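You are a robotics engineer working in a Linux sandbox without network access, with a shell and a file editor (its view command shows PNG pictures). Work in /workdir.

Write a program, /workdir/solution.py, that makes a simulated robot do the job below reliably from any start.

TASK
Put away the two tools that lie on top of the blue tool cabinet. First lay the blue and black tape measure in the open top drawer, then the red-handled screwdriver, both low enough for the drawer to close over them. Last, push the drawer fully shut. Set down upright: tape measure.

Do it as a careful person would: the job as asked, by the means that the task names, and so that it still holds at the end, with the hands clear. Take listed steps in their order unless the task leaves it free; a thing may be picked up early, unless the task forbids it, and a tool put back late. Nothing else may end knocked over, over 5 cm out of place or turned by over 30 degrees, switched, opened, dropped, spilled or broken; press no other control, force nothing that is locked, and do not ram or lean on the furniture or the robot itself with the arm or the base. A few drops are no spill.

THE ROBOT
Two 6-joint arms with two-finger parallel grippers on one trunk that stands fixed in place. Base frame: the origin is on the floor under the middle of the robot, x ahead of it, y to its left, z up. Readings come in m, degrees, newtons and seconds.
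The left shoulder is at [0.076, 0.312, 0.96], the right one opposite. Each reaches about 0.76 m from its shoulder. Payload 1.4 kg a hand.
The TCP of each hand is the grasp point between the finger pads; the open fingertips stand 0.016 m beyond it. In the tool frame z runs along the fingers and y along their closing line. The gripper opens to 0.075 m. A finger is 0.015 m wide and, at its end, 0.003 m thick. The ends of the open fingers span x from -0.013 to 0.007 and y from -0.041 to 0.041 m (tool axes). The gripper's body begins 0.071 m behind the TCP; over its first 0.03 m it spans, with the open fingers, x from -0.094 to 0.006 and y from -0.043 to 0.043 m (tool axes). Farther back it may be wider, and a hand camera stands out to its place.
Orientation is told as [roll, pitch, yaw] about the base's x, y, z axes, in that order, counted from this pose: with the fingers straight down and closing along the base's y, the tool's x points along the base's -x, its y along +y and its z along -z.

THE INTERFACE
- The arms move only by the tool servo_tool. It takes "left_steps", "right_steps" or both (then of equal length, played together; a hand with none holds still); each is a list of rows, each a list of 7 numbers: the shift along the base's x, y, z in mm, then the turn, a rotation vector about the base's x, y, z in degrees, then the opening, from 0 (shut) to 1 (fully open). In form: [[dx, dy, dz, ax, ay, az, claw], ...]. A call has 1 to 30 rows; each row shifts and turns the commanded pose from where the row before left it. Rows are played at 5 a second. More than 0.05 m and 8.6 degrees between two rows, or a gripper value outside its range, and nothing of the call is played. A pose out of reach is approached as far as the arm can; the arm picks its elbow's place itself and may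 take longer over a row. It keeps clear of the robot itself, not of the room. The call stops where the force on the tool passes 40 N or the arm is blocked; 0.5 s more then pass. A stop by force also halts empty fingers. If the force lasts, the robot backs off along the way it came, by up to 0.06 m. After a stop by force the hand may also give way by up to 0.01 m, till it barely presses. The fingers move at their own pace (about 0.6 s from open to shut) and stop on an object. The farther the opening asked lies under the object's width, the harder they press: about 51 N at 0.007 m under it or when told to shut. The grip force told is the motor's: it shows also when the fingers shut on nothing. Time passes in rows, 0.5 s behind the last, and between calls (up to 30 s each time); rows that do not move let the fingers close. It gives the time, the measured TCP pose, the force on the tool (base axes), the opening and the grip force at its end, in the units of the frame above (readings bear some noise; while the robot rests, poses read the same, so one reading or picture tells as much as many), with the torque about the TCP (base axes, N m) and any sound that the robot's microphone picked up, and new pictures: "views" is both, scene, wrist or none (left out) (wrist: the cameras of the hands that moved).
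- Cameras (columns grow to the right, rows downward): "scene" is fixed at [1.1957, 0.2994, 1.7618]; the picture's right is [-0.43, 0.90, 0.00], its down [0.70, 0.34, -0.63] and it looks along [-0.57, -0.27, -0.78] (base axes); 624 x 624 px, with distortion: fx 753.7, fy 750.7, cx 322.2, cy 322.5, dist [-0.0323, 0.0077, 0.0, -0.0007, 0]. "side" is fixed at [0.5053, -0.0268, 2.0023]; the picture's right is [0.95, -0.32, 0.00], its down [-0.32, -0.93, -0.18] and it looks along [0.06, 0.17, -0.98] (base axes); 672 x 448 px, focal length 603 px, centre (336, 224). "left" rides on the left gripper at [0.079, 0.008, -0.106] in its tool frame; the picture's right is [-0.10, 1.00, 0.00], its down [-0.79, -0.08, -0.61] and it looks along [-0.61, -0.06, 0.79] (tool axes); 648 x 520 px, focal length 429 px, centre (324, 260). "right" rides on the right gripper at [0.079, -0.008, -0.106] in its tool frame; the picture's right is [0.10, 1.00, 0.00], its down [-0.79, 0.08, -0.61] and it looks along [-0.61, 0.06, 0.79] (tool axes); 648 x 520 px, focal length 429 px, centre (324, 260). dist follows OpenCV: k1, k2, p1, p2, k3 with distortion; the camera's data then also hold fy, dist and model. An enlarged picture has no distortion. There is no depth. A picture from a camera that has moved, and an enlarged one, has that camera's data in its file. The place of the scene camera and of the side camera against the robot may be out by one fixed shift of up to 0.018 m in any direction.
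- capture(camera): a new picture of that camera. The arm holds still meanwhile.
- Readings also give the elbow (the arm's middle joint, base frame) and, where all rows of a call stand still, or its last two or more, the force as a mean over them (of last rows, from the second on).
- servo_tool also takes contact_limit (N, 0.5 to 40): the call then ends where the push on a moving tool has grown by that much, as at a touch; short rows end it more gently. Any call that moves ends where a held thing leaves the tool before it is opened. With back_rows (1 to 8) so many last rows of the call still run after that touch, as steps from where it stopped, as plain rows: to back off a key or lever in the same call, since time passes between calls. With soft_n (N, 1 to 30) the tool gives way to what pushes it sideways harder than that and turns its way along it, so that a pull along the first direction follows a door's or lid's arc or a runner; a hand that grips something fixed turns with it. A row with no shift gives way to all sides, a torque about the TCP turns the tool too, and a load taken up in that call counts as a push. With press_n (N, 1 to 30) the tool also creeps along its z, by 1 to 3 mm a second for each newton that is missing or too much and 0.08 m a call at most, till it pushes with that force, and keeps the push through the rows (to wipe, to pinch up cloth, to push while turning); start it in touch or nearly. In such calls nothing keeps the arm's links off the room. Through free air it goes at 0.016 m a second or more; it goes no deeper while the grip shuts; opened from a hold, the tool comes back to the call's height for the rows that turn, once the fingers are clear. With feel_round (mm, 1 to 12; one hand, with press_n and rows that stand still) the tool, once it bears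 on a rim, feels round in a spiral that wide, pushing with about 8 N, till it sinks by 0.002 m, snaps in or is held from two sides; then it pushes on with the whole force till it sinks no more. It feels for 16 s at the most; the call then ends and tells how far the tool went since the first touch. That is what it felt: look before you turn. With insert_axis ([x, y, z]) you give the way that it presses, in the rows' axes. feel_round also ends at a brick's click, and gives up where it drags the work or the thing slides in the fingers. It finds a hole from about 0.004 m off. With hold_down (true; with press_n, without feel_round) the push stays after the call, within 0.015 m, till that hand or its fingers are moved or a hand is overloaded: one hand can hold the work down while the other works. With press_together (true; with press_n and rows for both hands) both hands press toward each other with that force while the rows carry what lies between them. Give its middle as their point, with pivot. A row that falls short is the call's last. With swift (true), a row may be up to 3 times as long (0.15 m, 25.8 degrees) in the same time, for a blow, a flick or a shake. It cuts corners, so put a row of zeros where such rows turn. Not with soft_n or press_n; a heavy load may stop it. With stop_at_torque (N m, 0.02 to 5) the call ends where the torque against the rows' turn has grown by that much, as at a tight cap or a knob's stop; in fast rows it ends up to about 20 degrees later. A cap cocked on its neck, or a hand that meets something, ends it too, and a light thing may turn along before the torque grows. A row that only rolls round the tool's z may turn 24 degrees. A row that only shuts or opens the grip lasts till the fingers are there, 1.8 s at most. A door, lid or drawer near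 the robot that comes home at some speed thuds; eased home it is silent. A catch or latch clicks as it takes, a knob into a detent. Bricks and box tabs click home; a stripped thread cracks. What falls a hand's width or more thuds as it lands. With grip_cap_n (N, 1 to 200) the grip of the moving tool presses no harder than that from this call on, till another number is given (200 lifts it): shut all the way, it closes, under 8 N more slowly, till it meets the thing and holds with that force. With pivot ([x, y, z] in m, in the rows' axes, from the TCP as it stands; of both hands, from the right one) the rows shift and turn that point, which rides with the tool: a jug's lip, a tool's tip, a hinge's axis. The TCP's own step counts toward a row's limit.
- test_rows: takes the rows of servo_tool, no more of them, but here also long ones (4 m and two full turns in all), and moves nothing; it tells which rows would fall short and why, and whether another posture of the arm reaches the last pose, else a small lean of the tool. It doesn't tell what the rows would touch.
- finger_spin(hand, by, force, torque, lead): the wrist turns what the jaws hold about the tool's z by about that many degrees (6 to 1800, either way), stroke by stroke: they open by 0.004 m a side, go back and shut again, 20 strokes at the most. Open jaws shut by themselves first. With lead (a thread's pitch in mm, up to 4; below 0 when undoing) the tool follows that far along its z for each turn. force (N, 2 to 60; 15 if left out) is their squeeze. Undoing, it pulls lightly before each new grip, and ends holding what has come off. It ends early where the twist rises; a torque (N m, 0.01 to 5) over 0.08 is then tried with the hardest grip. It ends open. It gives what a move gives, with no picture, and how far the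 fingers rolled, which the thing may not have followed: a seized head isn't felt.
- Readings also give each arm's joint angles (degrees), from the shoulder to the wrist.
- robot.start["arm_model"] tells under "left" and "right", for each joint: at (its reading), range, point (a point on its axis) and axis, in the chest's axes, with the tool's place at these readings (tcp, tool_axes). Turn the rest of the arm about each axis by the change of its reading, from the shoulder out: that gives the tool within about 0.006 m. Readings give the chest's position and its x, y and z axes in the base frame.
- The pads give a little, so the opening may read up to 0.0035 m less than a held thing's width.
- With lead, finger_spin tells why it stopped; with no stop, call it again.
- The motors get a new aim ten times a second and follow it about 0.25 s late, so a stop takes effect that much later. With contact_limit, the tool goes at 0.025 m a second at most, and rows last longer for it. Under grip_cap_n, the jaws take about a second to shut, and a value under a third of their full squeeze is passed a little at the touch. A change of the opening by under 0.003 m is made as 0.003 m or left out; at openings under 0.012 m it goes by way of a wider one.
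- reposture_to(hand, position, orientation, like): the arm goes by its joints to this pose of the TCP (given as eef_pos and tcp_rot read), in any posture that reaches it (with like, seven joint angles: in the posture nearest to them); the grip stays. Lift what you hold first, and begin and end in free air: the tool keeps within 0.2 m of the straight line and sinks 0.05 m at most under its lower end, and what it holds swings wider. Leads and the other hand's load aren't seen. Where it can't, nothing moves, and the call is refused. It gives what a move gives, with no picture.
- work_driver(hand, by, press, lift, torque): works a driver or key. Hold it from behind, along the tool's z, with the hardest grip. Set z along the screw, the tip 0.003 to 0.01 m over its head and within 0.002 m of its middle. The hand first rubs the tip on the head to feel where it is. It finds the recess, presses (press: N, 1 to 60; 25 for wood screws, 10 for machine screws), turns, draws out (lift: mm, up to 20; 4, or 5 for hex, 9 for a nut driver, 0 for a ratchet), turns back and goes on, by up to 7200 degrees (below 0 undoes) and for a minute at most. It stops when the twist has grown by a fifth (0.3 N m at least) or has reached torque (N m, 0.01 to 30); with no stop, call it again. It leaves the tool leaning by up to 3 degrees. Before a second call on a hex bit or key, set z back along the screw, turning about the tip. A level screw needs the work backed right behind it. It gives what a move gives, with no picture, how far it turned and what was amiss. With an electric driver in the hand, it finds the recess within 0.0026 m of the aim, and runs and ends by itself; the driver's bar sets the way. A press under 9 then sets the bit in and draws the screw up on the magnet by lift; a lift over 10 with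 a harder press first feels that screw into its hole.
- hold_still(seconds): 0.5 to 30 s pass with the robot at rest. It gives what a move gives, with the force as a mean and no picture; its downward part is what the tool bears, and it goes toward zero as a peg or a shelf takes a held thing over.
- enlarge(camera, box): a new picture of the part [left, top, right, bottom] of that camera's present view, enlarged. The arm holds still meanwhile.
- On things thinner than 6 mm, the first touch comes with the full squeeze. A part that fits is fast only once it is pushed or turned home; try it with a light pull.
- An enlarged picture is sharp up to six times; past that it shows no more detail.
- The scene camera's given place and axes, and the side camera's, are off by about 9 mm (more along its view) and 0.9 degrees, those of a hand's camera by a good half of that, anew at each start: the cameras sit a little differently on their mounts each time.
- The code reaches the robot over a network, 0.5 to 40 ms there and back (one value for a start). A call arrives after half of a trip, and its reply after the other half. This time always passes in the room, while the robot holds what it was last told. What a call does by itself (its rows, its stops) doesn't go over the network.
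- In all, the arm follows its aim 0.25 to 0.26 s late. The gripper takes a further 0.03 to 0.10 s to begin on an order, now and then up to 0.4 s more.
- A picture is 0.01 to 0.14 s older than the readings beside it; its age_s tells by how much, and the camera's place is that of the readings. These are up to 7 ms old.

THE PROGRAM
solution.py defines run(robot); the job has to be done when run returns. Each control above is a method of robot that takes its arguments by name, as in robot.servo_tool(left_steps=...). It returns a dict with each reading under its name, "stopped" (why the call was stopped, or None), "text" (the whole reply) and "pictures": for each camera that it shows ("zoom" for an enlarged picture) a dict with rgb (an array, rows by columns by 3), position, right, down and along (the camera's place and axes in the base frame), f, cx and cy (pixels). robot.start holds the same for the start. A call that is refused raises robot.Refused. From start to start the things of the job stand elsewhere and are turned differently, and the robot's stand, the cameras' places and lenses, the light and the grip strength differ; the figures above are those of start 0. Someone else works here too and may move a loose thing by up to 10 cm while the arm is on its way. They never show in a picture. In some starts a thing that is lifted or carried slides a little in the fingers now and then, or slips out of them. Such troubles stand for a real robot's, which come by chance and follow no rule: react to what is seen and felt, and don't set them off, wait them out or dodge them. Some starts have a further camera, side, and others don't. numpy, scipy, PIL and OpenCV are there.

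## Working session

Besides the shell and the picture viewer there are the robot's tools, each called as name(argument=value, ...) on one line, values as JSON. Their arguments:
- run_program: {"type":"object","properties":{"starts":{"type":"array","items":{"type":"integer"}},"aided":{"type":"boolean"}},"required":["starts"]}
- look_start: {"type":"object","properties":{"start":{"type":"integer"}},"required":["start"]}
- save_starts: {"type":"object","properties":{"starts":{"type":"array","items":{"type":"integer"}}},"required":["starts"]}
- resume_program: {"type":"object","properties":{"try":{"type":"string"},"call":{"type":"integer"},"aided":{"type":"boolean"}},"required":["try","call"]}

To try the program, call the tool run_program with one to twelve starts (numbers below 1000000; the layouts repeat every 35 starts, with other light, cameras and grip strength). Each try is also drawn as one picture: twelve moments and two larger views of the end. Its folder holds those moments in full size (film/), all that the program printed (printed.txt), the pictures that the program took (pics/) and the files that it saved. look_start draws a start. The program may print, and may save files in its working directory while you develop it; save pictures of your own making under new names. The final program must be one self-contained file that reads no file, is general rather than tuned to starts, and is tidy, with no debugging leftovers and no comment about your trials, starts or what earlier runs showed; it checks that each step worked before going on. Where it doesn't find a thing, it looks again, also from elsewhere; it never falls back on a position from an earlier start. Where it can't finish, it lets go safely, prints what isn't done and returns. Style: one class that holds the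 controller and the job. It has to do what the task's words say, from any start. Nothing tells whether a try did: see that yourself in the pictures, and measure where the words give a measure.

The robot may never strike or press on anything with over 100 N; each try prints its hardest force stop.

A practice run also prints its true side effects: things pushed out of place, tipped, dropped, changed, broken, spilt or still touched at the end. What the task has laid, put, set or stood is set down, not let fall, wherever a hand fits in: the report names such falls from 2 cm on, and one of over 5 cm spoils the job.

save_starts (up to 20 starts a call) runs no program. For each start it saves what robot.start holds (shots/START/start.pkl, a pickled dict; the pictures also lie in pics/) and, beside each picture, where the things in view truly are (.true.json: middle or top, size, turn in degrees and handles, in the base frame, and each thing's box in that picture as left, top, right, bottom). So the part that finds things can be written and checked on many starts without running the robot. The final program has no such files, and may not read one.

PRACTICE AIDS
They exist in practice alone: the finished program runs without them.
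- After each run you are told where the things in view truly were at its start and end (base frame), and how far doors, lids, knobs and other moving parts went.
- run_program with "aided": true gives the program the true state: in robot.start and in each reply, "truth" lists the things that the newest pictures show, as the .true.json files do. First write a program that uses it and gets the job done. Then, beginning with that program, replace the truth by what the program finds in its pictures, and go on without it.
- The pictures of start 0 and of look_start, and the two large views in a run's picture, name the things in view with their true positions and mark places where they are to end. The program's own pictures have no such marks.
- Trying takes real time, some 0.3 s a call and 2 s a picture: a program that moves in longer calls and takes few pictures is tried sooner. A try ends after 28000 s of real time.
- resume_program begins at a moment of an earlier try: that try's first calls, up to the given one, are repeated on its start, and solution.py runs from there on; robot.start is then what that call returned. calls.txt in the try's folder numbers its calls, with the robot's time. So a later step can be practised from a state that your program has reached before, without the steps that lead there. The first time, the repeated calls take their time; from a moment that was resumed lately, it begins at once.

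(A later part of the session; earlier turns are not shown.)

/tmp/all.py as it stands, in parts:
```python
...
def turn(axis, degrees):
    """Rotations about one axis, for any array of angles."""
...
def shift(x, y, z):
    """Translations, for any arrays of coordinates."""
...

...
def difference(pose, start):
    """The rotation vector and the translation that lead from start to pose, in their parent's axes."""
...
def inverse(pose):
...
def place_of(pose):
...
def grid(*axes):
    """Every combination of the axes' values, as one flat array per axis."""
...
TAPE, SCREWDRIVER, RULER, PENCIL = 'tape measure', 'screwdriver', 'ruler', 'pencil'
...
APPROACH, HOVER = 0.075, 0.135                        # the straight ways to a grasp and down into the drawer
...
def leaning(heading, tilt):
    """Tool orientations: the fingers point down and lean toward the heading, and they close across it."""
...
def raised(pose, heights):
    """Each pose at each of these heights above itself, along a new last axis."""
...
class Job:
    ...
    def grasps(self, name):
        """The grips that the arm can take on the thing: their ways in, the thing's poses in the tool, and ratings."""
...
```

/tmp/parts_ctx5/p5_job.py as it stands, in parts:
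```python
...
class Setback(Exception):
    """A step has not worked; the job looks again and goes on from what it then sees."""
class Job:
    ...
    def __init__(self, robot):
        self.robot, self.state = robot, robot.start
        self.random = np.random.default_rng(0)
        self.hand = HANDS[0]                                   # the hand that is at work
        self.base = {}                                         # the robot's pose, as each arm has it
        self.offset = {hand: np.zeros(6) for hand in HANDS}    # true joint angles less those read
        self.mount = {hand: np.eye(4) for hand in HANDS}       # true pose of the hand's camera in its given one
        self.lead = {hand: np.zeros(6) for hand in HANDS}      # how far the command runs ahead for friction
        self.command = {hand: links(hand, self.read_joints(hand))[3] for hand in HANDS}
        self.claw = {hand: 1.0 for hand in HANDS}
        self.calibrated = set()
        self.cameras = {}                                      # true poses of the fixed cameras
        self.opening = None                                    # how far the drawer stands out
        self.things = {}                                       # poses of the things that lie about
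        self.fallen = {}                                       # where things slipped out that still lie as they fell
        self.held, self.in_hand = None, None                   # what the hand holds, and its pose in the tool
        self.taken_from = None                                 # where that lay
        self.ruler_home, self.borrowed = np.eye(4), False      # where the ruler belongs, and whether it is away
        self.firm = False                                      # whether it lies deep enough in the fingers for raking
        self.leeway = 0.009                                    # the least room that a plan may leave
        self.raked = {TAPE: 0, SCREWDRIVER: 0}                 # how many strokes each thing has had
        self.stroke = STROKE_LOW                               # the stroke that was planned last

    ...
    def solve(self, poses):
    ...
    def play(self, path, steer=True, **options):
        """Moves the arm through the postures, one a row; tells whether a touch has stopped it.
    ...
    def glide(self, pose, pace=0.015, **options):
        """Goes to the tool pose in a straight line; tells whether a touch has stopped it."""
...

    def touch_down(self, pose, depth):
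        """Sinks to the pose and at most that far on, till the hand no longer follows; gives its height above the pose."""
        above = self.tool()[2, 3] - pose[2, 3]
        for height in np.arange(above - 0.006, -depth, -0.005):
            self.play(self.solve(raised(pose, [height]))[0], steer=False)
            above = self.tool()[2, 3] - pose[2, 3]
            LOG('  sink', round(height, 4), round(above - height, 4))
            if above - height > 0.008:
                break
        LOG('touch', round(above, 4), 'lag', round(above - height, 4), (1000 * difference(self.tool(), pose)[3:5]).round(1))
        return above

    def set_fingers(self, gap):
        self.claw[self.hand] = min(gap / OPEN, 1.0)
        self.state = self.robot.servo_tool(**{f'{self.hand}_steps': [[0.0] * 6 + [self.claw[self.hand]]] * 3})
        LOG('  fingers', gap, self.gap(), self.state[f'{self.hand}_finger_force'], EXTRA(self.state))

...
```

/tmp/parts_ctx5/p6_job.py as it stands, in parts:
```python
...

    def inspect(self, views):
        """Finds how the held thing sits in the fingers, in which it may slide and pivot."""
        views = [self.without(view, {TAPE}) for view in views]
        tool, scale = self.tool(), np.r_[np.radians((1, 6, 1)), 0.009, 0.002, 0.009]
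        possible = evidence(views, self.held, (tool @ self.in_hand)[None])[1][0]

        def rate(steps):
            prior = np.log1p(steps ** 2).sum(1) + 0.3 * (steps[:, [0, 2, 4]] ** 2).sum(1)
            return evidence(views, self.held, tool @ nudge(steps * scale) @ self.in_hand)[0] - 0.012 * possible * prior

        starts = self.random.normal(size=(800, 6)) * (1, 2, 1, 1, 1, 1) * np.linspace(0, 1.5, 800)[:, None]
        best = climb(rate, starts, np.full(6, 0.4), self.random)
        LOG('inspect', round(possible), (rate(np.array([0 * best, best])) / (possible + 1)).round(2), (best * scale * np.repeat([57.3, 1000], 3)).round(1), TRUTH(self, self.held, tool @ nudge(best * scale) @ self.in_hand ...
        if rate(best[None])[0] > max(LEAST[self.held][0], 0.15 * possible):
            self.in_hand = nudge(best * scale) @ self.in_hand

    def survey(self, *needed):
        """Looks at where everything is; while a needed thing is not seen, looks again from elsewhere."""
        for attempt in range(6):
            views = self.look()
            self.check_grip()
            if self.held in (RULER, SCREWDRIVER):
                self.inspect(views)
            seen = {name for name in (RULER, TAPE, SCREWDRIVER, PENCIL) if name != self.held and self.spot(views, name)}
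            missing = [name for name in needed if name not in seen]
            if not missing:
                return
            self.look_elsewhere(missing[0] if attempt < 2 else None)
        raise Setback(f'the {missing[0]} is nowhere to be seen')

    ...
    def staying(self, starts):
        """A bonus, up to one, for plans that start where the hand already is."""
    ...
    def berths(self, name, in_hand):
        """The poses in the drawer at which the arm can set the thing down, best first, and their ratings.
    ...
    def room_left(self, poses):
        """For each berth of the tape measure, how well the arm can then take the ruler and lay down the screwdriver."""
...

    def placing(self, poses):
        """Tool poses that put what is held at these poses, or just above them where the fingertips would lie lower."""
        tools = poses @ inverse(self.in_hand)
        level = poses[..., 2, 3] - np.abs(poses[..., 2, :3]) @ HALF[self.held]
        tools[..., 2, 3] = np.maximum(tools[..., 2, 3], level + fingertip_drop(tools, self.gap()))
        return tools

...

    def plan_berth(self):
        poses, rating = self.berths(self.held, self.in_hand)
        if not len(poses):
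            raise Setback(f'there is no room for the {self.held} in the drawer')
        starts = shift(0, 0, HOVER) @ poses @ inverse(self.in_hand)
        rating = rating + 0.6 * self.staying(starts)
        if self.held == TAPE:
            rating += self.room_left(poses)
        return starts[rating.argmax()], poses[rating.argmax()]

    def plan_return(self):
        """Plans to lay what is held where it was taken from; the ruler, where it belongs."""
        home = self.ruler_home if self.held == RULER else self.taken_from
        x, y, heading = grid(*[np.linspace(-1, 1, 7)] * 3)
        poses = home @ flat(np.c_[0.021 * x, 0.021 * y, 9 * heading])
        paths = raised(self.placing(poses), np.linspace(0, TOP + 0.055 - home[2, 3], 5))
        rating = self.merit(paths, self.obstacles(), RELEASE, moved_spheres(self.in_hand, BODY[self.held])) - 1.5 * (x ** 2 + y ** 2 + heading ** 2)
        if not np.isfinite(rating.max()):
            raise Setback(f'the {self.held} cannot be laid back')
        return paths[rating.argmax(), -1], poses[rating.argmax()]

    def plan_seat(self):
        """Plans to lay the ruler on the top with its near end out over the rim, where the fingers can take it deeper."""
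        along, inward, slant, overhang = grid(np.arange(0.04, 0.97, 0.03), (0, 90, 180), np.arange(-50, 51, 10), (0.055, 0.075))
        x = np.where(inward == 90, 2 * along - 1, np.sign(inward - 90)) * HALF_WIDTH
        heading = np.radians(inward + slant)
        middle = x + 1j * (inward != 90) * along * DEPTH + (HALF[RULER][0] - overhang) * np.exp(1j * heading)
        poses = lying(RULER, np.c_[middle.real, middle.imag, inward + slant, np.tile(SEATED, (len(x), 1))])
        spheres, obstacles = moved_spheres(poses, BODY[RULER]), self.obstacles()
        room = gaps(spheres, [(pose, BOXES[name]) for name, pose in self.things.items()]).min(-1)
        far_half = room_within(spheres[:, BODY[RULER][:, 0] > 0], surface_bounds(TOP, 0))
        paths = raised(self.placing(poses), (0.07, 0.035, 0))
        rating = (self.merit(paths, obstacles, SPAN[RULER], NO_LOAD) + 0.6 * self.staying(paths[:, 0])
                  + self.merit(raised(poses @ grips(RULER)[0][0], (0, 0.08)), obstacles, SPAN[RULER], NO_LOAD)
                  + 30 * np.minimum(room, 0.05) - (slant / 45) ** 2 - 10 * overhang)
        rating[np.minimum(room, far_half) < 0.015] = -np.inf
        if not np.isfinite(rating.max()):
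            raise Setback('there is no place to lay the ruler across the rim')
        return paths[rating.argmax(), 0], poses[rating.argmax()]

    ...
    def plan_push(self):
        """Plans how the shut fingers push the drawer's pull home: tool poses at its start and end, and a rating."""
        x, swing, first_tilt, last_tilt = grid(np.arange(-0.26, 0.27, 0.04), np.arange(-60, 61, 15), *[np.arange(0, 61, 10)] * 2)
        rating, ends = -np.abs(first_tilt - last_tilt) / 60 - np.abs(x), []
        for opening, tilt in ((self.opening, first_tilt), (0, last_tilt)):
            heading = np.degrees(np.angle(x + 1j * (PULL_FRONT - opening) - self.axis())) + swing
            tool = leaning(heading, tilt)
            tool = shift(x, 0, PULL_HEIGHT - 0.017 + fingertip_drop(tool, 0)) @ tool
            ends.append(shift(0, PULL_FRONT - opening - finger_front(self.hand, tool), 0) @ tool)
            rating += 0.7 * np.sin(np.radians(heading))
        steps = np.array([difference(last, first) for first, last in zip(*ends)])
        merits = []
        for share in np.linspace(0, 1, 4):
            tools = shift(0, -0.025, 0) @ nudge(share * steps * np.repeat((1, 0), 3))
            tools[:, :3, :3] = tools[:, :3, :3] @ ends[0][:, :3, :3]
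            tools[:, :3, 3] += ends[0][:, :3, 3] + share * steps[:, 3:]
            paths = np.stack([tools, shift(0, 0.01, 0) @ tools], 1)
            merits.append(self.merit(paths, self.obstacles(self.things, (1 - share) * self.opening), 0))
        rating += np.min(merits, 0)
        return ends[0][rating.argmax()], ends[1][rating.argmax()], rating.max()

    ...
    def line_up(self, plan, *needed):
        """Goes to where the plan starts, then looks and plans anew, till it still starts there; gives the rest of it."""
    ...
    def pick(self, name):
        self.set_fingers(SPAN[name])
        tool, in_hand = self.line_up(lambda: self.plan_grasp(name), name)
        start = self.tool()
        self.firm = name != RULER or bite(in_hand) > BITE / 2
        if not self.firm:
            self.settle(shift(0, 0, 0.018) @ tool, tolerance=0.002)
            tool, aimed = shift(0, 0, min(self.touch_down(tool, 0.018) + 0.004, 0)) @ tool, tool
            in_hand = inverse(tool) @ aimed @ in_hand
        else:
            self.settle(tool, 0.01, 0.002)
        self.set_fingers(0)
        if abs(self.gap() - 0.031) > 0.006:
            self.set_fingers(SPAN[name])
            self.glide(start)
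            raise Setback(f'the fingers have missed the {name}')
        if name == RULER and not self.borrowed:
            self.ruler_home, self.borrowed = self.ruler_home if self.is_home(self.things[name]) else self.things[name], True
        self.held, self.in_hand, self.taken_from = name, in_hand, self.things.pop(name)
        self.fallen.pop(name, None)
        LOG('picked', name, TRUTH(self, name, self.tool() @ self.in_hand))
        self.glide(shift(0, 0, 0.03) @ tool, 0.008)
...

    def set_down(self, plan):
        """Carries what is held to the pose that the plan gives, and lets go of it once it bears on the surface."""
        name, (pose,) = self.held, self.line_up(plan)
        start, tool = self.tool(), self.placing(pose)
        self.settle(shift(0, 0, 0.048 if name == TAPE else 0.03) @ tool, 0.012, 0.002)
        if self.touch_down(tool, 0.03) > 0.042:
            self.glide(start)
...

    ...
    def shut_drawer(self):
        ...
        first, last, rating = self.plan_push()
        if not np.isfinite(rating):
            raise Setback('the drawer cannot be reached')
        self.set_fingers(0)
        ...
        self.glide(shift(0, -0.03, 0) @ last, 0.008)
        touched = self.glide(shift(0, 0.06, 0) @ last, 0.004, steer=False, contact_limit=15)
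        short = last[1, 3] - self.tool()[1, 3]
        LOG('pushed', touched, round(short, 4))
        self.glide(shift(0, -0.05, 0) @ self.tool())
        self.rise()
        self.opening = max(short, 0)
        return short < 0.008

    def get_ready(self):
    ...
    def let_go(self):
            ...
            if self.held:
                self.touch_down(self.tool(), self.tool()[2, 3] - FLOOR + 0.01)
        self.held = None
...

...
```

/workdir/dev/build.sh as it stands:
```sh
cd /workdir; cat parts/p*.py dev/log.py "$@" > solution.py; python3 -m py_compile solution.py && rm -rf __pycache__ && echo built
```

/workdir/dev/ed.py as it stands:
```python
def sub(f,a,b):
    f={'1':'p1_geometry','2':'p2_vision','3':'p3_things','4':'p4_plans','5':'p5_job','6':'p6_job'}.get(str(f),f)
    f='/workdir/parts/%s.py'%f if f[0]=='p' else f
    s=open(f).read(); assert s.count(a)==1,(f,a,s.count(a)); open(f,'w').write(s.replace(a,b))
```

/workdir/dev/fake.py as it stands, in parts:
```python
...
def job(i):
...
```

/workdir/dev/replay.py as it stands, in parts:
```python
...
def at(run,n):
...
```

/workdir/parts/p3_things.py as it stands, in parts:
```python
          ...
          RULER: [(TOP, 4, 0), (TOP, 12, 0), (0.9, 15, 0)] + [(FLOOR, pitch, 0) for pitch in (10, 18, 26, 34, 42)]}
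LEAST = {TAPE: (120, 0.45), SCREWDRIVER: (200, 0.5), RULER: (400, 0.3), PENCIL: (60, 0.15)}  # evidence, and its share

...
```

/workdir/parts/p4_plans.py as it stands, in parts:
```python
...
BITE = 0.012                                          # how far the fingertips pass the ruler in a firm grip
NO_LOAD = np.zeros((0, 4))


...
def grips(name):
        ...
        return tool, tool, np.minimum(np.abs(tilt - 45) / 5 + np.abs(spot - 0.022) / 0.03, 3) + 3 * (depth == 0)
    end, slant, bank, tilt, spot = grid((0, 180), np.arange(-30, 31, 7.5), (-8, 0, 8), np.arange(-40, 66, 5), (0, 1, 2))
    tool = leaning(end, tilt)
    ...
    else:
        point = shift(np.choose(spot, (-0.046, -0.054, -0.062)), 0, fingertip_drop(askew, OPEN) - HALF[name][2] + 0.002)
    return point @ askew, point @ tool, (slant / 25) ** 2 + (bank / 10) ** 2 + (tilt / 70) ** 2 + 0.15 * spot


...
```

```bash
cd /workdir && export OMP_NUM_THREADS=1 OPENBLAS_NUM_THREADS=1 && python3 - <<'EOF'
exec(open('dev/ed.py').read())
s=open('parts/p5_job.py').read()
a=s.index("    def touch_down(self"); b=s.index("    def set_fingers(self")
sub(5,s[a:b],'''    def feel(self, pose, depth, way=SINKING, lag=0.008):
        """Steps that way to the pose and at most depth beyond, till the hand lags; gives how far short of it it is."""
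        short = (pose - self.tool())[:3, 3] @ way
        for left in np.arange(short - 0.006, -depth, -0.005):
            struck = self.play([self.solve(shift(*-left * way) @ pose)[0]], steer=False, contact_limit=30)
            short = (pose - self.tool())[:3, 3] @ way
            LOG('  sink', round(left, 4), round(short - left, 4))
            if struck or short - left > lag:
                break
        LOG('touch', round(short, 4), 'lag', round(short - left, 4), (1000 * difference(self.tool(), pose)[3:]).round(1))
        return short

''')
sub(4,"NO_LOAD = np.zeros((0, 4))","NO_LOAD = np.zeros((0, 4))\nSINKING, SHUTTING = np.array([0, 0, -1.0]), np.array([0, 1.0, 0])")
sub(6,"min(self.touch_down(tool, 0.018)","min(self.feel(tool, 0.018)")
sub(6,"self.touch_down(self.tool(), self.tool()","self.feel(self.tool(), self.tool()")
sub(6,'''        name, (pose,) = self.held, self.line_up(plan)
        start, tool = self.tool(), self.placing(pose)
''','''        tool, pose = self.line_up(plan)
        name, start = self.held, self.tool()
''')
sub(6,"if self.touch_down(tool, 0.03) > 0.042","if self.feel(tool, 0.03) > 0.042")
sub(6,'''        touched = self.glide(shift(0, 0.06, 0) @ last, 0.004, steer=False, contact_limit=15)
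        short = last[1, 3] - self.tool()[1, 3]
        LOG('pushed', touched, round(short, 4))
''','''        short = self.feel(last, 0.035, SHUTTING, 0.012)
        LOG('pushed', round(short, 4))
''')
sub(6,"        return short < 0.008\n","        return -0.02 < short < 0.006\n")
sub(6,'''        rating += np.min(merits, 0)
''','''        rating += np.min(merits, 0) - 9 * (self.solve(shift(0, 0.035, 0) @ ends[1])[1] < 2)
''')
sub(6,'''        if not np.isfinite(rating):
            raise Setback('the drawer cannot be reached')''','''        if rating < -3:
            raise Setback('the drawer cannot be reached')''')
# placing with an explicit in-hand pose
sub(6,'''    def placing(self, poses):
        """Tool poses that put what is held at these poses, or just above them where the fingertips would lie lower."""
        tools = poses @ inverse(self.in_hand)
''','''    def placing(self, poses, in_hand):
        """Tool poses that put what is held at these poses, or just above them where the fingertips would lie lower."""
        tools = poses @ inverse(in_hand)
''')
sub(6,"raised(self.placing(poses), np.linspace","raised(self.placing(poses, self.in_hand), np.linspace")
sub(6,"raised(self.placing(poses), (0.07","raised(self.placing(poses, self.in_hand), (0.07")
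sub(6,"        return paths[rating.argmax(), -1], poses[rating.argmax()]","        return *paths[rating.argmax(), [-1, 0]], poses[rating.argmax()]")
sub(6,"        return paths[rating.argmax(), 0], poses[rating.argmax()]","        return *paths[rating.argmax(), [0, -1]], poses[rating.argmax()]")
s=open('parts/p6_job.py').read()
a=s.index("    def plan_berth(self"); b=s.index("    def plan_return(self")
sub(6,s[a:b],'''    def plan_berth(self):
        """Plans to set what is held down in the drawer; the screwdriver may pivot in the fingers as it lands."""
        best, plan = -np.inf, None
        for pivot in [0] if self.held == TAPE else [0, -10, 10, -20, 20]:
            in_hand = turn(Y, pivot) @ self.in_hand
            poses, rating = self.berths(self.held, in_hand)
            if len(poses):
                starts = shift(0, 0, HOVER) @ poses @ inverse(in_hand)
                rating += 0.6 * self.staying(starts) + (self.room_left(poses) if self.held == TAPE else -abs(pivot) / 10)
                if rating.max() > best:
                    best, pose = rating.max(), poses[rating.argmax()]
                    plan = starts[rating.argmax()], self.placing(pose, in_hand), pose
        if plan is None:
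            raise Setback(f'there is no room for the {self.held} in the drawer')
        LOG('berth', round(best, 2), place_of(plan[2]).round(3), 'pivot', np.degrees(np.linalg.norm(difference(plan[1] @ self.in_hand, plan[2])[:3])).round())
        return plan

''')
sub(6,'''            if self.held in (RULER, SCREWDRIVER):
                self.inspect''','''            if self.held == RULER:
                self.inspect''')
s=open('parts/p6_job.py').read()
a=s.index("    def inspect(self"); b=s.index("    def survey(self")
sub(6,s[a:b],s[a:b].replace('self.held','RULER').replace('the held thing sits','the held ruler sits'))
sub(3,"SCREWDRIVER: (200, 0.5)","SCREWDRIVER: (200, 0.42)")
sub(4,'''    return point @ askew, point @ tool, (slant / 25) ** 2 + (bank / 10) ** 2 + (tilt / 70) ** 2 + 0.15 * spot''',
'''    cost = (slant / 25) ** 2 + (bank / 10) ** 2 + (tilt / 70) ** 2 + np.maximum(tilt - 45, 0) / 40 + 0.15 * spot
    return point @ askew, point @ tool, cost''')
EOF
cat > dev/t_berth2.py <<'EOF'
exec(open('dev/replay.py').read())
def LOG(*a): out.append('%s/%d'%(a[1],a[-1]))
for run,n in (('021_start3',29),('020_start15',-3),('021_start7',-2),('021_start5',-2),('020_start1',-2),('019_start2',-2),('020_start8',-2),('021_start6',-2)):
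  for name in (SCREWDRIVER,TAPE):
    j=at(run,n); j.held=name; j.things.pop(SCREWDRIVER,None); j.things.pop(name,None); j.leeway=.009
    for end in (0,180)[:1+(name!=TAPE)]:
        out=[]
        for tilt in (-40,-20,-10,0,10,20,30,45,50,55,60,65):
            j.in_hand=inverse((shift(-0.046,0,0) if name!=TAPE else shift(0,0,-.003))@leaning(end,tilt)); out.append(' %d:'%tilt)
            try: j.plan_berth()
            except Setback: out.append('NONE')
        print(run,name[:4],end,''.join(out))
EOF
python3 dev/t_berth2.py
```

```text
021_start3 scre 0  -40:2.57/0 -20:2.8/0 -10:2.52/0 0:2.59/10 10:3.59/0 20:3.8/0 30:4.01/0 45:4.04/0 50:3.23/0 55:3.04/10 60:2.23/10 65:2.04/20
021_start3 scre 180  -40:-0.19/20 -20:1.81/0 -10:1.77/0 0:1.8/20 10:2.8/10 20:3.8/0 30:4.03/0 45:4.04/0 50:3.2/10 55:3.04/10 60:2.2/20 65:2.04/20
021_start3 tape 0  -40:14.7/0 -20:15.4/0 -10:14.39/0 0:NONE 10:16.03/0 20:16.58/0 30:16.48/0 45:16.91/0 50:16.73/0 55:16.05/0 60:15.35/0 65:NONE
020_start15 scre 0  -40:NONE -20:NONE -10:-0.6/20 0:1.46/20 10:2.46/10 20:3.46/0 30:3.59/0 45:3.44/0 50:3.09/0 55:2.83/0 60:2.09/10 65:1.83/10
020_start15 scre 180  -40:NONE -20:NONE -10:NONE 0:NONE 10:1.17/20 20:2.17/10 30:3.17/0 45:3.44/0 50:2.8/10 55:2.44/10 60:1.8/20 65:1.44/20
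020_start15 tape 0  -40:13.65/0 -20:12.69/0 -10:NONE 0:NONE 10:12.21/0 20:14.85/0 30:16.19/0 45:16.96/0 50:17.2/0 55:16.19/0 60:16.23/0 65:15.26/0
021_start7 scre 0  -40:2.32/0 -20:1.12/10 -10:0.12/20 0:1.8/20 10:2.8/10 20:3.8/0 30:4.13/0 45:4.11/0 50:3.92/0 55:3.6/0 60:2.96/0 65:2.6/10
021_start7 scre 180  -40:NONE -20:NONE -10:NONE 0:NONE 10:1.36/20 20:2.36/10 30:3.36/0 45:3.44/0 50:2.67/10 55:2.44/10 60:1.67/20 65:1.44/20
021_start7 tape 0  -40:13.45/0 -20:NONE -10:NONE 0:NONE 10:NONE 20:15.55/0 30:15.77/0 45:16.0/0 50:16.19/0 55:15.93/0 60:15.19/0 65:14.56/0
021_start5 scre 0  -40:NONE -20:NONE -10:NONE 0:1.0/20 10:2.0/10 20:3.0/0 30:3.4/10 45:4.04/0 50:3.4/10 55:3.04/10 60:2.4/20 65:2.04/20
021_start5 scre 180  -40:NONE -20:NONE -10:NONE 0:NONE 10:-0.18/20 20:2.0/20 30:3.0/10 45:3.97/0 50:3.0/10 55:2.97/10 60:2.0/20 65:1.97/20
021_start5 tape 0  -40:13.49/0 -20:14.66/0 -10:NONE 0:NONE 10:NONE 20:16.79/0 30:16.79/0 45:16.97/0 50:17.07/0 55:16.88/0 60:16.64/0 65:16.12/0
020_start1 scre 0  -40:2.79/10 -20:3.52/0 -10:2.79/0 0:3.24/0 10:3.8/0 20:3.81/0 30:4.05/0 45:4.04/0 50:3.17/10 55:3.04/10 60:2.17/20 65:2.04/20
020_start1 scre 180  -40:0.75/10 -20:2.17/0 -10:2.13/0 0:2.61/10 10:3.61/0 20:3.8/0 30:4.05/0 45:4.04/0 50:3.23/10 55:3.04/10 60:2.23/20 65:2.04/20
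020_start1 tape 0  -40:15.09/0 -20:16.02/0 -10:15.65/0 0:NONE 10:16.93/0 20:16.94/0 30:16.94/0 45:17.05/0 50:16.87/0 55:16.07/0 60:NONE 65:NONE
019_start2 scre 0  -40:2.8/10 -20:3.65/0 -10:3.09/0 0:2.9/0 10:3.8/0 20:4.02/0 30:4.39/0 45:3.8/0 50:3.4/10 55:2.8/10 60:2.4/20 65:1.8/20
019_start2 scre 180  -40:1.02/20 -20:3.02/0 -10:2.72/0 0:2.65/0 10:3.29/0 20:4.02/0 30:4.4/0 45:3.99/0 50:3.4/10 55:2.99/10 60:2.4/20 65:1.99/20
019_start2 tape 0  -40:17.33/0 -20:17.36/0 -10:16.98/0 0:16.26/0 10:17.32/0 20:17.36/0 30:17.64/0 45:17.81/0 50:17.63/0 55:16.9/0 60:16.17/0 65:NONE
020_start8 scre 0  -40:2.18/0 -20:2.47/0 -10:1.47/10 0:1.8/20 10:2.8/10 20:3.8/0 30:3.8/0 45:4.02/0 50:3.92/0 55:3.68/0 60:3.22/0 65:2.68/10
020_start8 scre 180  -40:NONE -20:NONE -10:NONE 0:1.37/20 10:2.37/10 20:3.37/0 30:3.21/0 45:3.44/0 50:2.67/10 55:2.44/10 60:1.67/20 65:1.44/20
020_start8 tape 0  -40:13.65/0 -20:14.35/0 -10:NONE 0:NONE 10:12.91/0 20:15.73/0 30:16.24/0 45:16.64/0 50:16.82/0 55:16.76/0 60:16.6/0 65:15.8/0
021_start6 scre 0  -40:2.57/0 -20:3.07/0 -10:3.01/0 0:3.5/0 10:3.8/0 20:4.02/0 30:4.19/0 45:4.0/0 50:3.21/10 55:3.0/10 60:2.21/20 65:2.0/20
021_start6 scre 180  -40:-0.37/20 -20:1.63/0 -10:1.97/0 0:2.72/10 10:3.72/0 20:4.01/0 30:4.4/0 45:4.04/0 50:3.4/10 55:3.04/10 60:2.4/20 65:2.04/20
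021_start6 tape 0  -40:15.17/0 -20:16.17/0 -10:15.99/0 0:16.51/0 10:17.29/0 20:17.25/0 30:17.26/0 45:17.29/0 50:17.11/0 55:16.35/0 60:14.12/0 65:NONE
```

```bash
cd /workdir && export OMP_NUM_THREADS=1 OPENBLAS_NUM_THREADS=1 && cat > dev/t_ease.py <<'EOF'
exec(open('dev/fake.py').read())
for name in (TAPE,SCREWDRIVER):
    out=[]
    for i in range(20):
        j=job(i); p,ih,r=j.grasps(name)
        if len(r):
            z=inverse(ih[r.argmax()])[:3,2]; x=inverse(ih[r.argmax()])[:3,0]
            out.append('%d:%.1f@%d'%(i,r.max(),round(np.degrees(np.arctan2(-x[2],-z[2])))))
        else: out.append('%d:-'%i)
    print(name,' '.join(out))
EOF
python3 dev/t_ease.py; python3 - <<'EOF'
exec(open('dev/ed.py').read())
sub(4,'''    end, slant, bank, tilt, spot = grid((0, 180), np.arange(-30, 31, 7.5), (-8, 0, 8), np.arange(-40, 66, 5), (0, 1, 2))''',
'''    tilts = np.arange(20, 56, 5) if name == TAPE else np.arange(10, 66, 5)
    end, slant, bank, tilt, spot = grid((0, 180), np.arange(-30, 31, 7.5), (-8, 0, 8), tilts, (0, 1, 2))''')
sub(4,"(tilt / 70) ** 2 + np.maximum(tilt - 45, 0) / 40 + 0.15 * spot","((tilt - 32) / 33) ** 2 + 0.15 * (spot + 2)")
EOF
python3 dev/t_ease.py; cat dev/rakeall.sh
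```

```text
tape measure 0:2.5@30 1:1.1@-35 2:- 3:1.9@35 4:2.5@25 5:1.2@45 6:2.2@30 7:1.1@-40 8:- 9:2.2@30 10:- 11:- 12:- 13:2.5@25 14:1.2@50 15:- 16:1.4@50 17:- 18:2.2@40 19:1.6@50
screwdriver 0:- 1:2.1@45 2:1.7@40 3:- 4:- 5:- 6:0.5@45 7:-0.2@45 8:- 9:- 10:- 11:- 12:- 13:- 14:- 15:- 16:- 17:- 18:- 19:-
tape measure 0:2.3@30 1:0.8@45 2:- 3:1.9@35 4:2.3@30 5:1.1@45 6:2.1@40 7:0.8@50 8:- 9:2.2@35 10:- 11:- 12:- 13:2.3@30 14:1.3@55 15:- 16:1.4@50 17:- 18:2.1@40 19:1.6@50
screwdriver 0:- 1:2.1@45 2:1.6@40 3:- 4:- 5:- 6:0.5@45 7:-0.2@50 8:- 9:- 10:- 11:- 12:- 13:- 14:- 15:- 16:- 17:- 18:- 19:-
cd /workdir; export OMP_NUM_THREADS=1 OPENBLAS_NUM_THREADS=1
(python3 dev/t_rake.py 0 1 2 3 4 5 6 7 8 9 10 "$@" > /tmp/a.txt 2>&1 & python3 dev/t_rake.py 11 12 13 14 15 16 17 18 19 "$@" > /tmp/b.txt 2>&1; wait); cat /tmp/a.txt /tmp/b.txt | cut -c1-200
```

```bash
cd /workdir && bash dev/rakeall.sh | cut -c1-110 && bash dev/build.sh
```

```text
0 sc 75/-15 69/12 61/18 OK 2.1 2s
2 ta 72/10 61/20 OK 1.5 2s
3 sc 60/180 56/-148 51/-167 OK 2.2 2s
4 sc 61/-118 51/-149 OK 2.0 2s
5 sc 68/11 60/21 OK 2.1 2s
8 ta 74/-157 63/-138 58/-152 OK 1.8 2s
8 sc 95/100 93/28 85/24 75/33 63/34 OK 1.6 1s
9 sc 78/107 73/32 63/21 OK 1.4 2s
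10 ta 68/-76 56/-154 OK 1.9 2s
10 sc 84/-96 81/-45 69/-41 61/-29 OK 1.8 2s
11 ta 75/123 65/19 58/30 OK 1.7 2s
11 sc 94/-88 93/-46 90/26 80/31 69/38 60/27 OK 1.9 1s
12 ta 74/-42 63/-23 59/20 OK 1.8 2s
12 sc 83/14 74/33 64/29 60/35 OK 1.9 2s
13 sc 74/-166 70/145 63/110 58/17 OK 2.2 2s
14 sc 75/-24 71/8 62/20 OK 1.6 2s
15 ta 68/-129 57/-155 OK 1.9 2s
15 sc 93/12 85/28 76/29 65/28 60/30 OK 1.8 2s
16 sc 72/-78 62/-3 OK 2.0 2s
17 ta 76/-131 64/-152 58/-164 OK 1.9 1s
17 sc 86/-31 82/19 72/26 62/36 OK 1.6 2s
18 sc 68/-11 64/8 OK 1.5 2s
19 sc 73/-97 66/-24 61/-27 OK 1.7 2s
built
```

run_program(starts=[38,39,42,43,45,50,37,44], aided=true)

```text
start 38: the program ran to its end; ended at 291 s after 240 calls; force stops 0; side effects: none; picture: runs/022_start38/film.png
truly, at the start (base frame, m): tape measure middle [0.37, 0.512, 0.993], turned 151.0 degrees; top tool cabinet drawer inside top [0.6, 0.351, 0.852], turned 0.0 degrees; cross screwdriver middle [0.584, 0.567, 0.975], turned -153.0 degrees; top tool cabinet drawer middle [0.6, 0.261, 0.872], slid to 0.3 (shut 0.0, open 0.375); hex key middle [0.426, 0.455, 0.855], turned 5.0 degrees
truly, at the end (base frame, m): tape measure middle [0.577, 0.537, 0.886], turned 169.0 degrees; cross screwdriver middle [0.479, 0.63, 0.867], turned -165.0 degrees; top tool cabinet drawer middle [0.6, 0.561, 0.872], slid to -0.0 (shut 0.0, open 0.375); pencil middle [0.448, 0.495, 0.856], turned 0.0 degrees; ruler middle [0.531, 0.597, 0.854], turned 14.0 degrees; second tool cabinet drawer middle [0.6, 0.561, 0.779], slid to 0.0 (shut 0.0, open 0.375); third tool cabinet drawer middle [0.6, 0.561, 0.685], slid to 0.0 (shut 0.0, open 0.375)
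truly, parts that move: top tool cabinet drawer slides from 0 (shut) to 375 (open) mm: 300 at the start, -0 to 300 on the way, -0 at the end; second tool cabinet drawer slides from 0 (shut) to 375 (open) mm: 0 at the start, 0 to 0 on the way, 0 at the end; third tool cabinet drawer slides from 0 (shut) to 375 (open) mm: 0 at the start, 0 to 0 on the way, 0 at the end
Both tools are in the drawer, and it is shut.

start 39: the program ran to its end; ended at 308 s after 244 calls; force stops 0; side effects: none; picture: runs/022_start39/film.png
truly, at the start (base frame, m): tape measure middle [0.496, 0.275, 0.993], turned -176.0 degrees; top tool cabinet drawer inside top [0.65, 0.101, 0.852], turned 0.0 degrees; cross screwdriver middle [0.65, 0.445, 0.975], turned -103.0 degrees; top tool cabinet drawer middle [0.65, 0.011, 0.872], slid to 0.3 (shut 0.0, open 0.375); pencil middle [0.498, -0.057, 0.856], turned 0.0 degrees; hex key middle [0.476, 0.205, 0.855], turned 5.0 degrees; ruler middle [0.576, 0.058, 0.854], turned 16.0 degrees
truly, at the end (base frame, m): tape measure middle [0.428, 0.407, 0.886], turned -179.0 degrees; cross screwdriver middle [0.484, 0.381, 0.864], turned -162.0 degrees; top tool cabinet drawer middle [0.65, 0.311, 0.872], slid to -0.0 (shut 0.0, open 0.375); pencil middle [0.498, 0.245, 0.856], turned 0.0 degrees; ruler middle [0.578, 0.362, 0.854], turned 16.0 degrees; second tool cabinet drawer middle [0.65, 0.311, 0.779], slid to 0.0 (shut 0.0, open 0.375); third tool cabinet drawer middle [0.65, 0.311, 0.685], slid to 0.0 (shut 0.0, open 0.375)
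truly, parts that move: top tool cabinet drawer slides from 0 (shut) to 375 (open) mm: 300 at the start, -0 to 300.2 on the way, -0 at the end; fourth tool cabinet drawer slides from 0 (shut) to 375 (open) mm: 0 at the start, 0 to 0 on the way, 0 at the end; second tool cabinet drawer slides from 0 (shut) to 375 (open) mm: 0 at the start, 0 to 0 on the way, 0 at the end; third tool cabinet drawer slides from 0 (shut) to 375 (open) mm: 0 at the start, 0 to 0 on the way, 0 at the end
Both tools are in the drawer, and it is shut.

start 42: the program ran to its end; ended at 186 s after 118 calls; force stops 0; side effects: screwdriver was dropped, not set down; cross screwdriver was let fall 9 cm into its place; picture: runs/022_start42/film.png
truly, at the start (base frame, m): tape measure middle [0.502, 0.372, 0.993], turned -67.0 degrees; top tool cabinet drawer inside top [0.65, 0.101, 0.852], turned 0.0 degrees; cross screwdriver middle [0.708, 0.37, 0.975], turned 4.0 degrees; top tool cabinet drawer middle [0.65, 0.011, 0.872], slid to 0.3 (shut 0.0, open 0.375); pencil middle [0.498, -0.057, 0.856], turned 0.0 degrees; ruler middle [0.576, 0.058, 0.854], turned 16.0 degrees; hex key middle [0.476, 0.205, 0.855], turned 5.0 degrees
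truly, at the end (base frame, m): tape measure middle [0.441, 0.409, 0.886], turned 0.0 degrees; cross screwdriver middle [0.498, 0.442, 0.864], turned -14.0 degrees; top tool cabinet drawer middle [0.65, 0.311, 0.872], slid to -0.0 (shut 0.0, open 0.375); pencil middle [0.498, 0.244, 0.856], turned 0.0 degrees; ruler middle [0.576, 0.36, 0.854], turned 16.0 degrees; second tool cabinet drawer middle [0.65, 0.311, 0.779], slid to 0.0 (shut 0.0, open 0.375); third tool cabinet drawer middle [0.65, 0.311, 0.685], slid to 0.0 (shut 0.0, open 0.375)
truly, parts that move: top tool cabinet drawer slides from 0 (shut) to 375 (open) mm: 300 at the start, -0 to 300 on the way, -0 at the end; second tool cabinet drawer slides from 0 (shut) to 375 (open) mm: 0 at the start, 0 to 0 on the way, 0 at the end; fourth tool cabinet drawer slides from 0 (shut) to 375 (open) mm: 0 at the start, 0 to 0 on the way, 0 at the end; third tool cabinet drawer slides from 0 (shut) to 375 (open) mm: 0 at the start, 0 to 0 on the way, 0 at the end
Trying again, as the screwdriver has slipped out of the fingers.
Both tools are in the drawer, and it is shut.
The screwdriver has fallen and could not be set down again.

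start 43: the program ran to its end; ended at 560 s after 445 calls; force stops 0; side effects: none; picture: runs/022_start43/film.png
truly, at the start (base frame, m): tape measure middle [0.8, 0.24, 0.993], turned -162.0 degrees; top tool cabinet drawer inside top [0.672, 0.036, 0.852], turned -45.0 degrees; cross screwdriver middle [0.97, 0.051, 0.975], turned 84.0 degrees; top tool cabinet drawer middle [0.609, -0.027, 0.872], slid to 0.3 (shut 0.0, open 0.375); pencil middle [0.454, 0.032, 0.856], turned -45.0 degrees; hex key middle [0.623, 0.232, 0.855], turned -40.0 degrees; ruler middle [0.59, 0.058, 0.854], turned -29.0 degrees
truly, at the end (base frame, m): tape measure middle [0.78, 0.201, 0.886], turned 135.0 degrees; cross screwdriver middle [0.784, 0.359, 0.864], turned -47.0 degrees; top tool cabinet drawer middle [0.821, 0.185, 0.872], slid to -0.0 (shut 0.0, open 0.375); pencil middle [0.667, 0.245, 0.856], turned -45.0 degrees; ruler middle [0.817, 0.273, 0.854], turned -38.0 degrees; second tool cabinet drawer middle [0.821, 0.185, 0.779], slid to 0.0 (shut 0.0, open 0.375); third tool cabinet drawer middle [0.821, 0.185, 0.685], slid to 0.0 (shut 0.0, open 0.375); hex key middle [0.836, 0.445, 0.855], turned -40.0 degrees
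truly, parts that move: top tool cabinet drawer slides from 0 (shut) to 375 (open) mm: 300 at the start, -0 to 300.1 on the way, -0 at the end; third tool cabinet drawer slides from 0 (shut) to 375 (open) mm: 0 at the start, 0 to 0 on the way, 0 at the end; fourth tool cabinet drawer slides from 0 (shut) to 375 (open) mm: 0 at the start, 0 to 0 on the way, 0 at the end; second tool cabinet drawer slides from 0 (shut) to 375 (open) mm: 0 at the start, 0 to 0 on the way, 0 at the end
Both tools are in the drawer, and it is shut.

start 45: the program ran to its end; ended at 451 s after 375 calls; force stops 0; side effects: none; picture: runs/022_start45/film.png
truly, at the start (base frame, m): tape measure middle [0.731, 0.216, 0.993], turned -83.0 degrees; top tool cabinet drawer inside top [0.672, 0.036, 0.852], turned -45.0 degrees; cross screwdriver middle [0.899, 0.292, 0.975], turned -95.0 degrees; top tool cabinet drawer middle [0.609, -0.027, 0.872], slid to 0.3 (shut 0.0, open 0.375); pencil middle [0.454, 0.032, 0.856], turned -45.0 degrees; hex key middle [0.623, 0.232, 0.855], turned -40.0 degrees; ruler middle [0.59, 0.058, 0.854], turned -29.0 degrees
truly, at the end (base frame, m): tape measure middle [0.731, 0.411, 0.886], turned 145.0 degrees; cross screwdriver middle [0.805, 0.182, 0.867], turned -46.0 degrees; top tool cabinet drawer middle [0.821, 0.185, 0.872], slid to -0.0 (shut 0.0, open 0.375); pencil middle [0.667, 0.245, 0.856], turned -44.0 degrees; ruler middle [0.797, 0.272, 0.854], turned -32.0 degrees; second tool cabinet drawer middle [0.821, 0.185, 0.779], slid to 0.0 (shut 0.0, open 0.375); third tool cabinet drawer middle [0.821, 0.185, 0.685], slid to 0.0 (shut 0.0, open 0.375); hex key middle [0.836, 0.445, 0.855], turned -40.0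 degrees
truly, parts that move: top tool cabinet drawer slides from 0 (shut) to 375 (open) mm: 300 at the start, -0 to 300 on the way, -0 at the end; second tool cabinet drawer slides from 0 (shut) to 375 (open) mm: 0 at the start, 0 to 0 on the way, 0 at the end; third tool cabinet drawer slides from 0 (shut) to 375 (open) mm: 0 at the start, 0 to 0 on the way, 0 at the end; fourth tool cabinet drawer slides from 0 (shut) to 375 (open) mm: 0 at the start, 0 to 0 on the way, 0 at the end
Both tools are in the drawer, and it is shut.

start 50: the program ran to its end; ended at 484 s after 435 calls; force stops 0; side effects: tape measure was let fall 2 cm into its place; picture: runs/022_start50/film.png
truly, at the start (base frame, m): tape measure middle [0.731, 0.216, 0.993], turned -136.0 degrees; top tool cabinet drawer inside top [0.672, 0.036, 0.852], turned -45.0 degrees; cross screwdriver middle [0.969, 0.048, 0.975], turned -4.0 degrees; top tool cabinet drawer middle [0.609, -0.027, 0.872], slid to 0.3 (shut 0.0, open 0.375); pencil middle [0.454, 0.032, 0.856], turned -45.0 degrees; hex key middle [0.623, 0.232, 0.855], turned -40.0 degrees; ruler middle [0.59, 0.058, 0.854], turned -29.0 degrees
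truly, at the end (base frame, m): tape measure middle [0.773, 0.206, 0.886], turned 134.0 degrees; cross screwdriver middle [0.756, 0.35, 0.867], turned -42.0 degrees; top tool cabinet drawer middle [0.821, 0.185, 0.872], slid to -0.0 (shut 0.0, open 0.375); pencil middle [0.667, 0.245, 0.856], turned -45.0 degrees; ruler middle [0.8, 0.276, 0.854], turned -29.0 degrees; second tool cabinet drawer middle [0.821, 0.185, 0.779], slid to 0.0 (shut 0.0, open 0.375); third tool cabinet drawer middle [0.821, 0.185, 0.685], slid to 0.0 (shut 0.0, open 0.375)
truly, parts that move: top tool cabinet drawer slides from 0 (shut) to 375 (open) mm: 300 at the start, -0 to 300 on the way, -0 at the end; second tool cabinet drawer slides from 0 (shut) to 375 (open) mm: 0 at the start, 0 to 0 on the way, 0 at the end; third tool cabinet drawer slides from 0 (shut) to 375 (open) mm: 0 at the start, 0 to 0 on the way, 0 at the end; fourth tool cabinet drawer slides from 0 (shut) to 375 (open) mm: 0 at the start, 0 to 0 on the way, 0 at the end
Trying again, as the ruler has slipped out of the fingers.
Both tools are in the drawer, and it is shut.

start 37: the program ran to its end; ended at 375 s after 334 calls; force stops 0; side effects: none; picture: runs/022_start37/film.png
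truly, at the start (base frame, m): tape measure middle [0.694, -0.645, 0.993], turned -19.0 degrees; top tool cabinet drawer inside top [0.6, -0.351, 0.852], turned -180.0 degrees; cross screwdriver middle [0.445, -0.637, 0.975], turned 91.0 degrees; top tool cabinet drawer middle [0.6, -0.261, 0.872], slid to 0.3 (shut 0.0, open 0.375); ruler middle [0.674, -0.308, 0.854], turned -164.0 degrees; pencil middle [0.752, -0.193, 0.856], turned -180.0 degrees; hex key middle [0.774, -0.455, 0.855], turned -175.0 degrees
truly, at the end (base frame, m): tape measure middle [0.602, -0.515, 0.886], turned 39.0 degrees; cross screwdriver middle [0.386, -0.582, 0.86], turned 111.0 degrees; top tool cabinet drawer middle [0.6, -0.561, 0.872], slid to -0.0 (shut 0.0, open 0.375); pencil middle [0.752, -0.495, 0.856], turned -180.0 degrees; second tool cabinet drawer middle [0.6, -0.561, 0.779], slid to 0.0 (shut 0.0, open 0.375); ruler middle [0.678, -0.614, 0.854], turned -165.0 degrees; third tool cabinet drawer middle [0.6, -0.561, 0.685], slid to 0.0 (shut 0.0, open 0.375)
truly, parts that move: top tool cabinet drawer slides from 0 (shut) to 375 (open) mm: 300 at the start, -0 to 300.2 on the way, -0 at the end; second tool cabinet drawer slides from 0 (shut) to 375 (open) mm: 0 at the start, 0 to 0 on the way, 0 at the end; third tool cabinet drawer slides from 0 (shut) to 375 (open) mm: 0 at the start, 0 to 0 on the way, 0 at the end
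Trying again, as the ruler has slipped out of the fingers.
Trying again, as the ruler has slipped out of the fingers.
Trying again, as the ruler cannot be laid back.
Both tools are in the drawer, and it is shut.

start 44: the program ran to its end; ended at 373 s after 286 calls; force stops 0; side effects: none; picture: runs/022_start44/film.png
truly, at the start (base frame, m): tape measure middle [0.493, 0.234, 0.993], turned -159.0 degrees; top tool cabinet drawer inside top [0.65, 0.101, 0.852], turned 0.0 degrees; cross screwdriver middle [0.835, 0.33, 0.975], turned 108.0 degrees; top tool cabinet drawer middle [0.65, 0.011, 0.872], slid to 0.3 (shut 0.0, open 0.375); pencil middle [0.498, -0.057, 0.856], turned 0.0 degrees; hex key middle [0.476, 0.205, 0.855], turned 5.0 degrees; ruler middle [0.576, 0.058, 0.854], turned 16.0 degrees
truly, at the end (base frame, m): tape measure middle [0.422, 0.404, 0.886], turned -179.0 degrees; cross screwdriver middle [0.594, 0.402, 0.864], turned 16.0 degrees; top tool cabinet drawer middle [0.65, 0.311, 0.872], slid to -0.0 (shut 0.0, open 0.375); pencil middle [0.498, 0.245, 0.856], turned 0.0 degrees; ruler middle [0.584, 0.352, 0.854], turned 17.0 degrees; hex key middle [0.476, 0.505, 0.855], turned 5.0 degrees; second tool cabinet drawer middle [0.65, 0.311, 0.779], slid to 0.0 (shut 0.0, open 0.375); third tool cabinet drawer middle [0.65, 0.311, 0.685], slid to 0.0 (shut 0.0, open 0.375)
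truly, parts that move: top tool cabinet drawer slides from 0 (shut) to 375 (open) mm: 300 at the start, -0 to 300.1 on the way, -0 at the end; second tool cabinet drawer slides from 0 (shut) to 375 (open) mm: 0 at the start, 0 to 0 on the way, 0 at the end; third tool cabinet drawer slides from 0 (shut) to 375 (open) mm: 0 at the start, 0 to 0 on the way, 0 at the end; fourth tool cabinet drawer slides from 0 (shut) to 375 (open) mm: 0 at the start, 0 to 0 on the way, 0 at the end
Both tools are in the drawer, and it is shut.
```

```bash
cd /workdir && python3 dev/show.py 022_start42 1 | tail -14 | cut -c1-210; grep -B8 "SETBACK the screwdriver" runs/022_start42/log.txt | grep play | sed 's/stops so far.*//; s/  */ /g' | cut -c1-150; echo; awk '/picked tape/{f=1} f&&/stow tape/{exit} f' runs/022_start50/log.txt | grep -vE "^spot (ruler|pencil|screw)|looknr|^look" | sed 's/stops so far.*//; s/  */ /g' | cut -c1-170
```

```text
82 touch 0.0043 lag 0.011 [4.5 -0.6 4.3]
88 spot tape True 717 1.0 [-0.207 -0.078 5.158 0.852 0 0] TRUE [-0.209 -0.074 0.886] yaw 0 tilt 1 f0.8520 | e [2 -4 -1] yaw 5
88 stow tape True 2.03
88 stow sd False 1.39
107 picked sd TRUE [0.059 0.187 0.975] yaw 6 tilt 3 f0.9590 | e [-3 0 3] yaw -1
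110 berth 2.99 [-0.06 -0.194 -10] pivot 0.0
 play 22 tcp [-0.0659 -0.0733 1.0496] err [55.2 110.3 47.1] F [-0.8, 0.4, -0.7] gap 0.0 115s stopped in row 14 (left hand): the held thing left the tool
115 SETBACK the sd has slipped out of the fingers
115 spot sd True 776 0.94 [-0.152 -0.038 -13.655 0.852 0 -0] TRUE [-0.152 -0.04 0.864] yaw -14 tilt 101 f0.8380 | e [0 2 4] yaw 0
115 stow sd True -inf
153 adjust [0.94 0.96 0.95 0.87 0.93 0.97 0.93] [0 -0.7 0 0.1 1.7 2.5 0 0.4 0.5 -2.6 0.4 -1.2 -0.3 -0.1 -0.2 2.6 4.7 -2.8 0.2]
 play 1 {'contact_limit': 30} tcp [-0.1447 -0.0442 0.907] err [-4.7 4.4 1.4] F [-8.3, -6.6, 1.0] gap 0.0 179s heard: click
183 touch -0.0126 lag 0.014 [-4.9 12.6 1.9]
183 pushed -0.0126
 play 8 tcp [-0.0076 0.1808 0.9758] err [-0.7 -1.3 0.4] F [-9.2, -0.7, -2.8] gap 0.0748 105s 
 play 4 tcp [-0.0103 0.1808 1.0007] err [-3.4 -1.2 -4.7] F [0.4, 0.5, -0.8] gap 0.0316 108s 
 play 4 tcp [-0.0607 0.1791 1.0216] err [-0.7 1.6 -9.3] F [9.6, 0.6, 2.7] gap 0.0316 110s 
 play 1 tcp [-0.0583 0.1769 1.033 ] err [ 1.6 -0.6 2.1] F [7.0, 0.1, 1.4] gap 0.0316 110s 
 play 22 tcp [-0.0659 -0.0733 1.0496] err [ 55.2 110.3 47.1] F [-0.8, 0.4, -0.7] gap 0.0 115s stopped in row 14 (left hand): the held thing left the t

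picked tape measure TRUE [-0.237 0.102 0.993] yaw -106 tilt 0 foot 0.9600 | err mm [ 1. 3. -1.] yaw 2
 play 4 tcp [-0.2419 0.099 1.0127] err [ -3. -4.1 -16.8] F [-13.3, 0.3, -7.8] gap 0.0319 167s 
 play 5 tcp [-0.2519 0.0463 1.0381] err [ -0.2 -0.4 -10.4] F [7.5, -0.4, 0.1] gap 0.0319 169s 
 play 1 tcp [-0.2515 0.0454 1.0418] err [ 0.3 -1.2 -6.6] F [1.3, -0.6, -4.9] gap 0.0319 169s 
berth 17.01 [ -0.06 -0.192 180. ] pivot 0.0
 play 28 tcp [-0.0653 -0.188 1.0301] err [-5.3 3.6 3.6] F [0.3, -0.1, -1.5] gap 0.0319 176s 
 play 1 tcp [-0.0617 -0.1909 1.0253] err [-1.7 0.7 -1.2] F [-8.2, 5.0, -4.5] gap 0.0319 176s 
 play 1 tcp [-0.0606 -0.1908 1.0242] err [-0.6 0.8 -2.3] F [-6.7, 2.8, -5.1] gap 0.0319 177s 
berth 17.66 [ -0.045 -0.192 180. ] pivot 0.0
 play 2 tcp [-0.0439 -0.1918 1.0289] err [ 1.1 -0.1 2.4] F [-9.6, 5.1, -7.7] gap 0.0319 180s 
 play 8 tcp [-0.048 -0.1927 0.9316] err [-3. -1.1 -7.9] F [4.2, -1.3, -1.5] gap 0.0319 182s 
 play 1 tcp [-0.0468 -0.1908 0.9338] err [-1.8 0.9 -5.7] F [-5.0, 2.4, -5.2] gap 0.0319 182s 
 play 1 tcp [-0.0433 -0.1931 0.942 ] err [ 1.7 -1.5 2.5] F [3.3, -1.0, -4.5] gap 0.0319 183s 
 play 1 tcp [-0.045 -0.1899 0.9408] err [-0. 1.7 1.3] F [10.8, -6.3, -1.4] gap 0.0319 184s 
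 play 1 {'contact_limit': 30} tcp [-0.0453 -0.1935 0.9344] err [-0.3 -1.9 -0.4] F [5.8, -2.2, -1.5] gap 0.0319 185s 
 sink 0.0433 -0.0004
 play 1 {'contact_limit': 30} tcp [-0.0472 -0.1914 0.9258] err [-2.2 0.2 -4. ] F [-6.1, 2.2, -3.8] gap 0.0319 186s 
 sink 0.0383 -0.004
 play 1 {'contact_limit': 30} tcp [-0.0435 -0.1924 0.9298] err [ 1.5 -0.8 5.1] F [1.8, -0.9, -1.0] gap 0.0319 186s 
 sink 0.0333 0.0051
 play 1 {'contact_limit': 30} tcp [-0.0466 -0.1905 0.9218] err [-1.6 1.1 2. ] F [-0.5, 0.9, -1.3] gap 0.0319 188s 
 sink 0.0283 0.002
 play 1 {'contact_limit': 30} tcp [-0.0465 -0.1926 0.9192] err [-1.5 -1. 4.4] F [2.2, -0.3, -0.5] gap 0.0319 188s 
 sink 0.0233 0.0044
 play 1 {'contact_limit': 30} tcp [-0.047 -0.192 0.915] err [-2. -0.4 5.2] F [2.2, -1.3, 0.1] gap 0.0319 189s 
 sink 0.0183 0.0052
 play 1 {'contact_limit': 30} tcp [-0.0448 -0.1903 0.9152] err [ 0.2 1.4 10.4] F [-0.7, 0.8, -1.5] gap 0.0319 190s 
 sink 0.0133 0.0104
touch 0.0237 lag 0.0104 [ 0.2 1.4 23.7]
 play 1 tcp [-0.0439 -0.1901 0.9165] err [0.9 0.1 1.4] F [1.6, -0.4, -3.2] gap 0.0319 190s 
 fingers 0.052 0.0518 0.0 192s 
 play 6 tcp [-0.029 -0.1869 0.9842] err [ 9.6 2.6 21.9] F [-1.8, 1.6, -3.0] gap 0.0518 194s 
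 play 4 tcp [-0.0415 -0.1926 1.0404] err [ 2.5 -0.8 11.5] F [-12.0, 7.1, -5.8] gap 0.0518 195s 
spot tape measure True 528 0.78 [ -0.047 -0.188 178.705 0.852 -0. -0. ] TRUE [-0.049 -0.192 0.886] yaw 179 tilt 1 foot 0.8520 | err mm [ 2. 4. -0.] yaw -0
```

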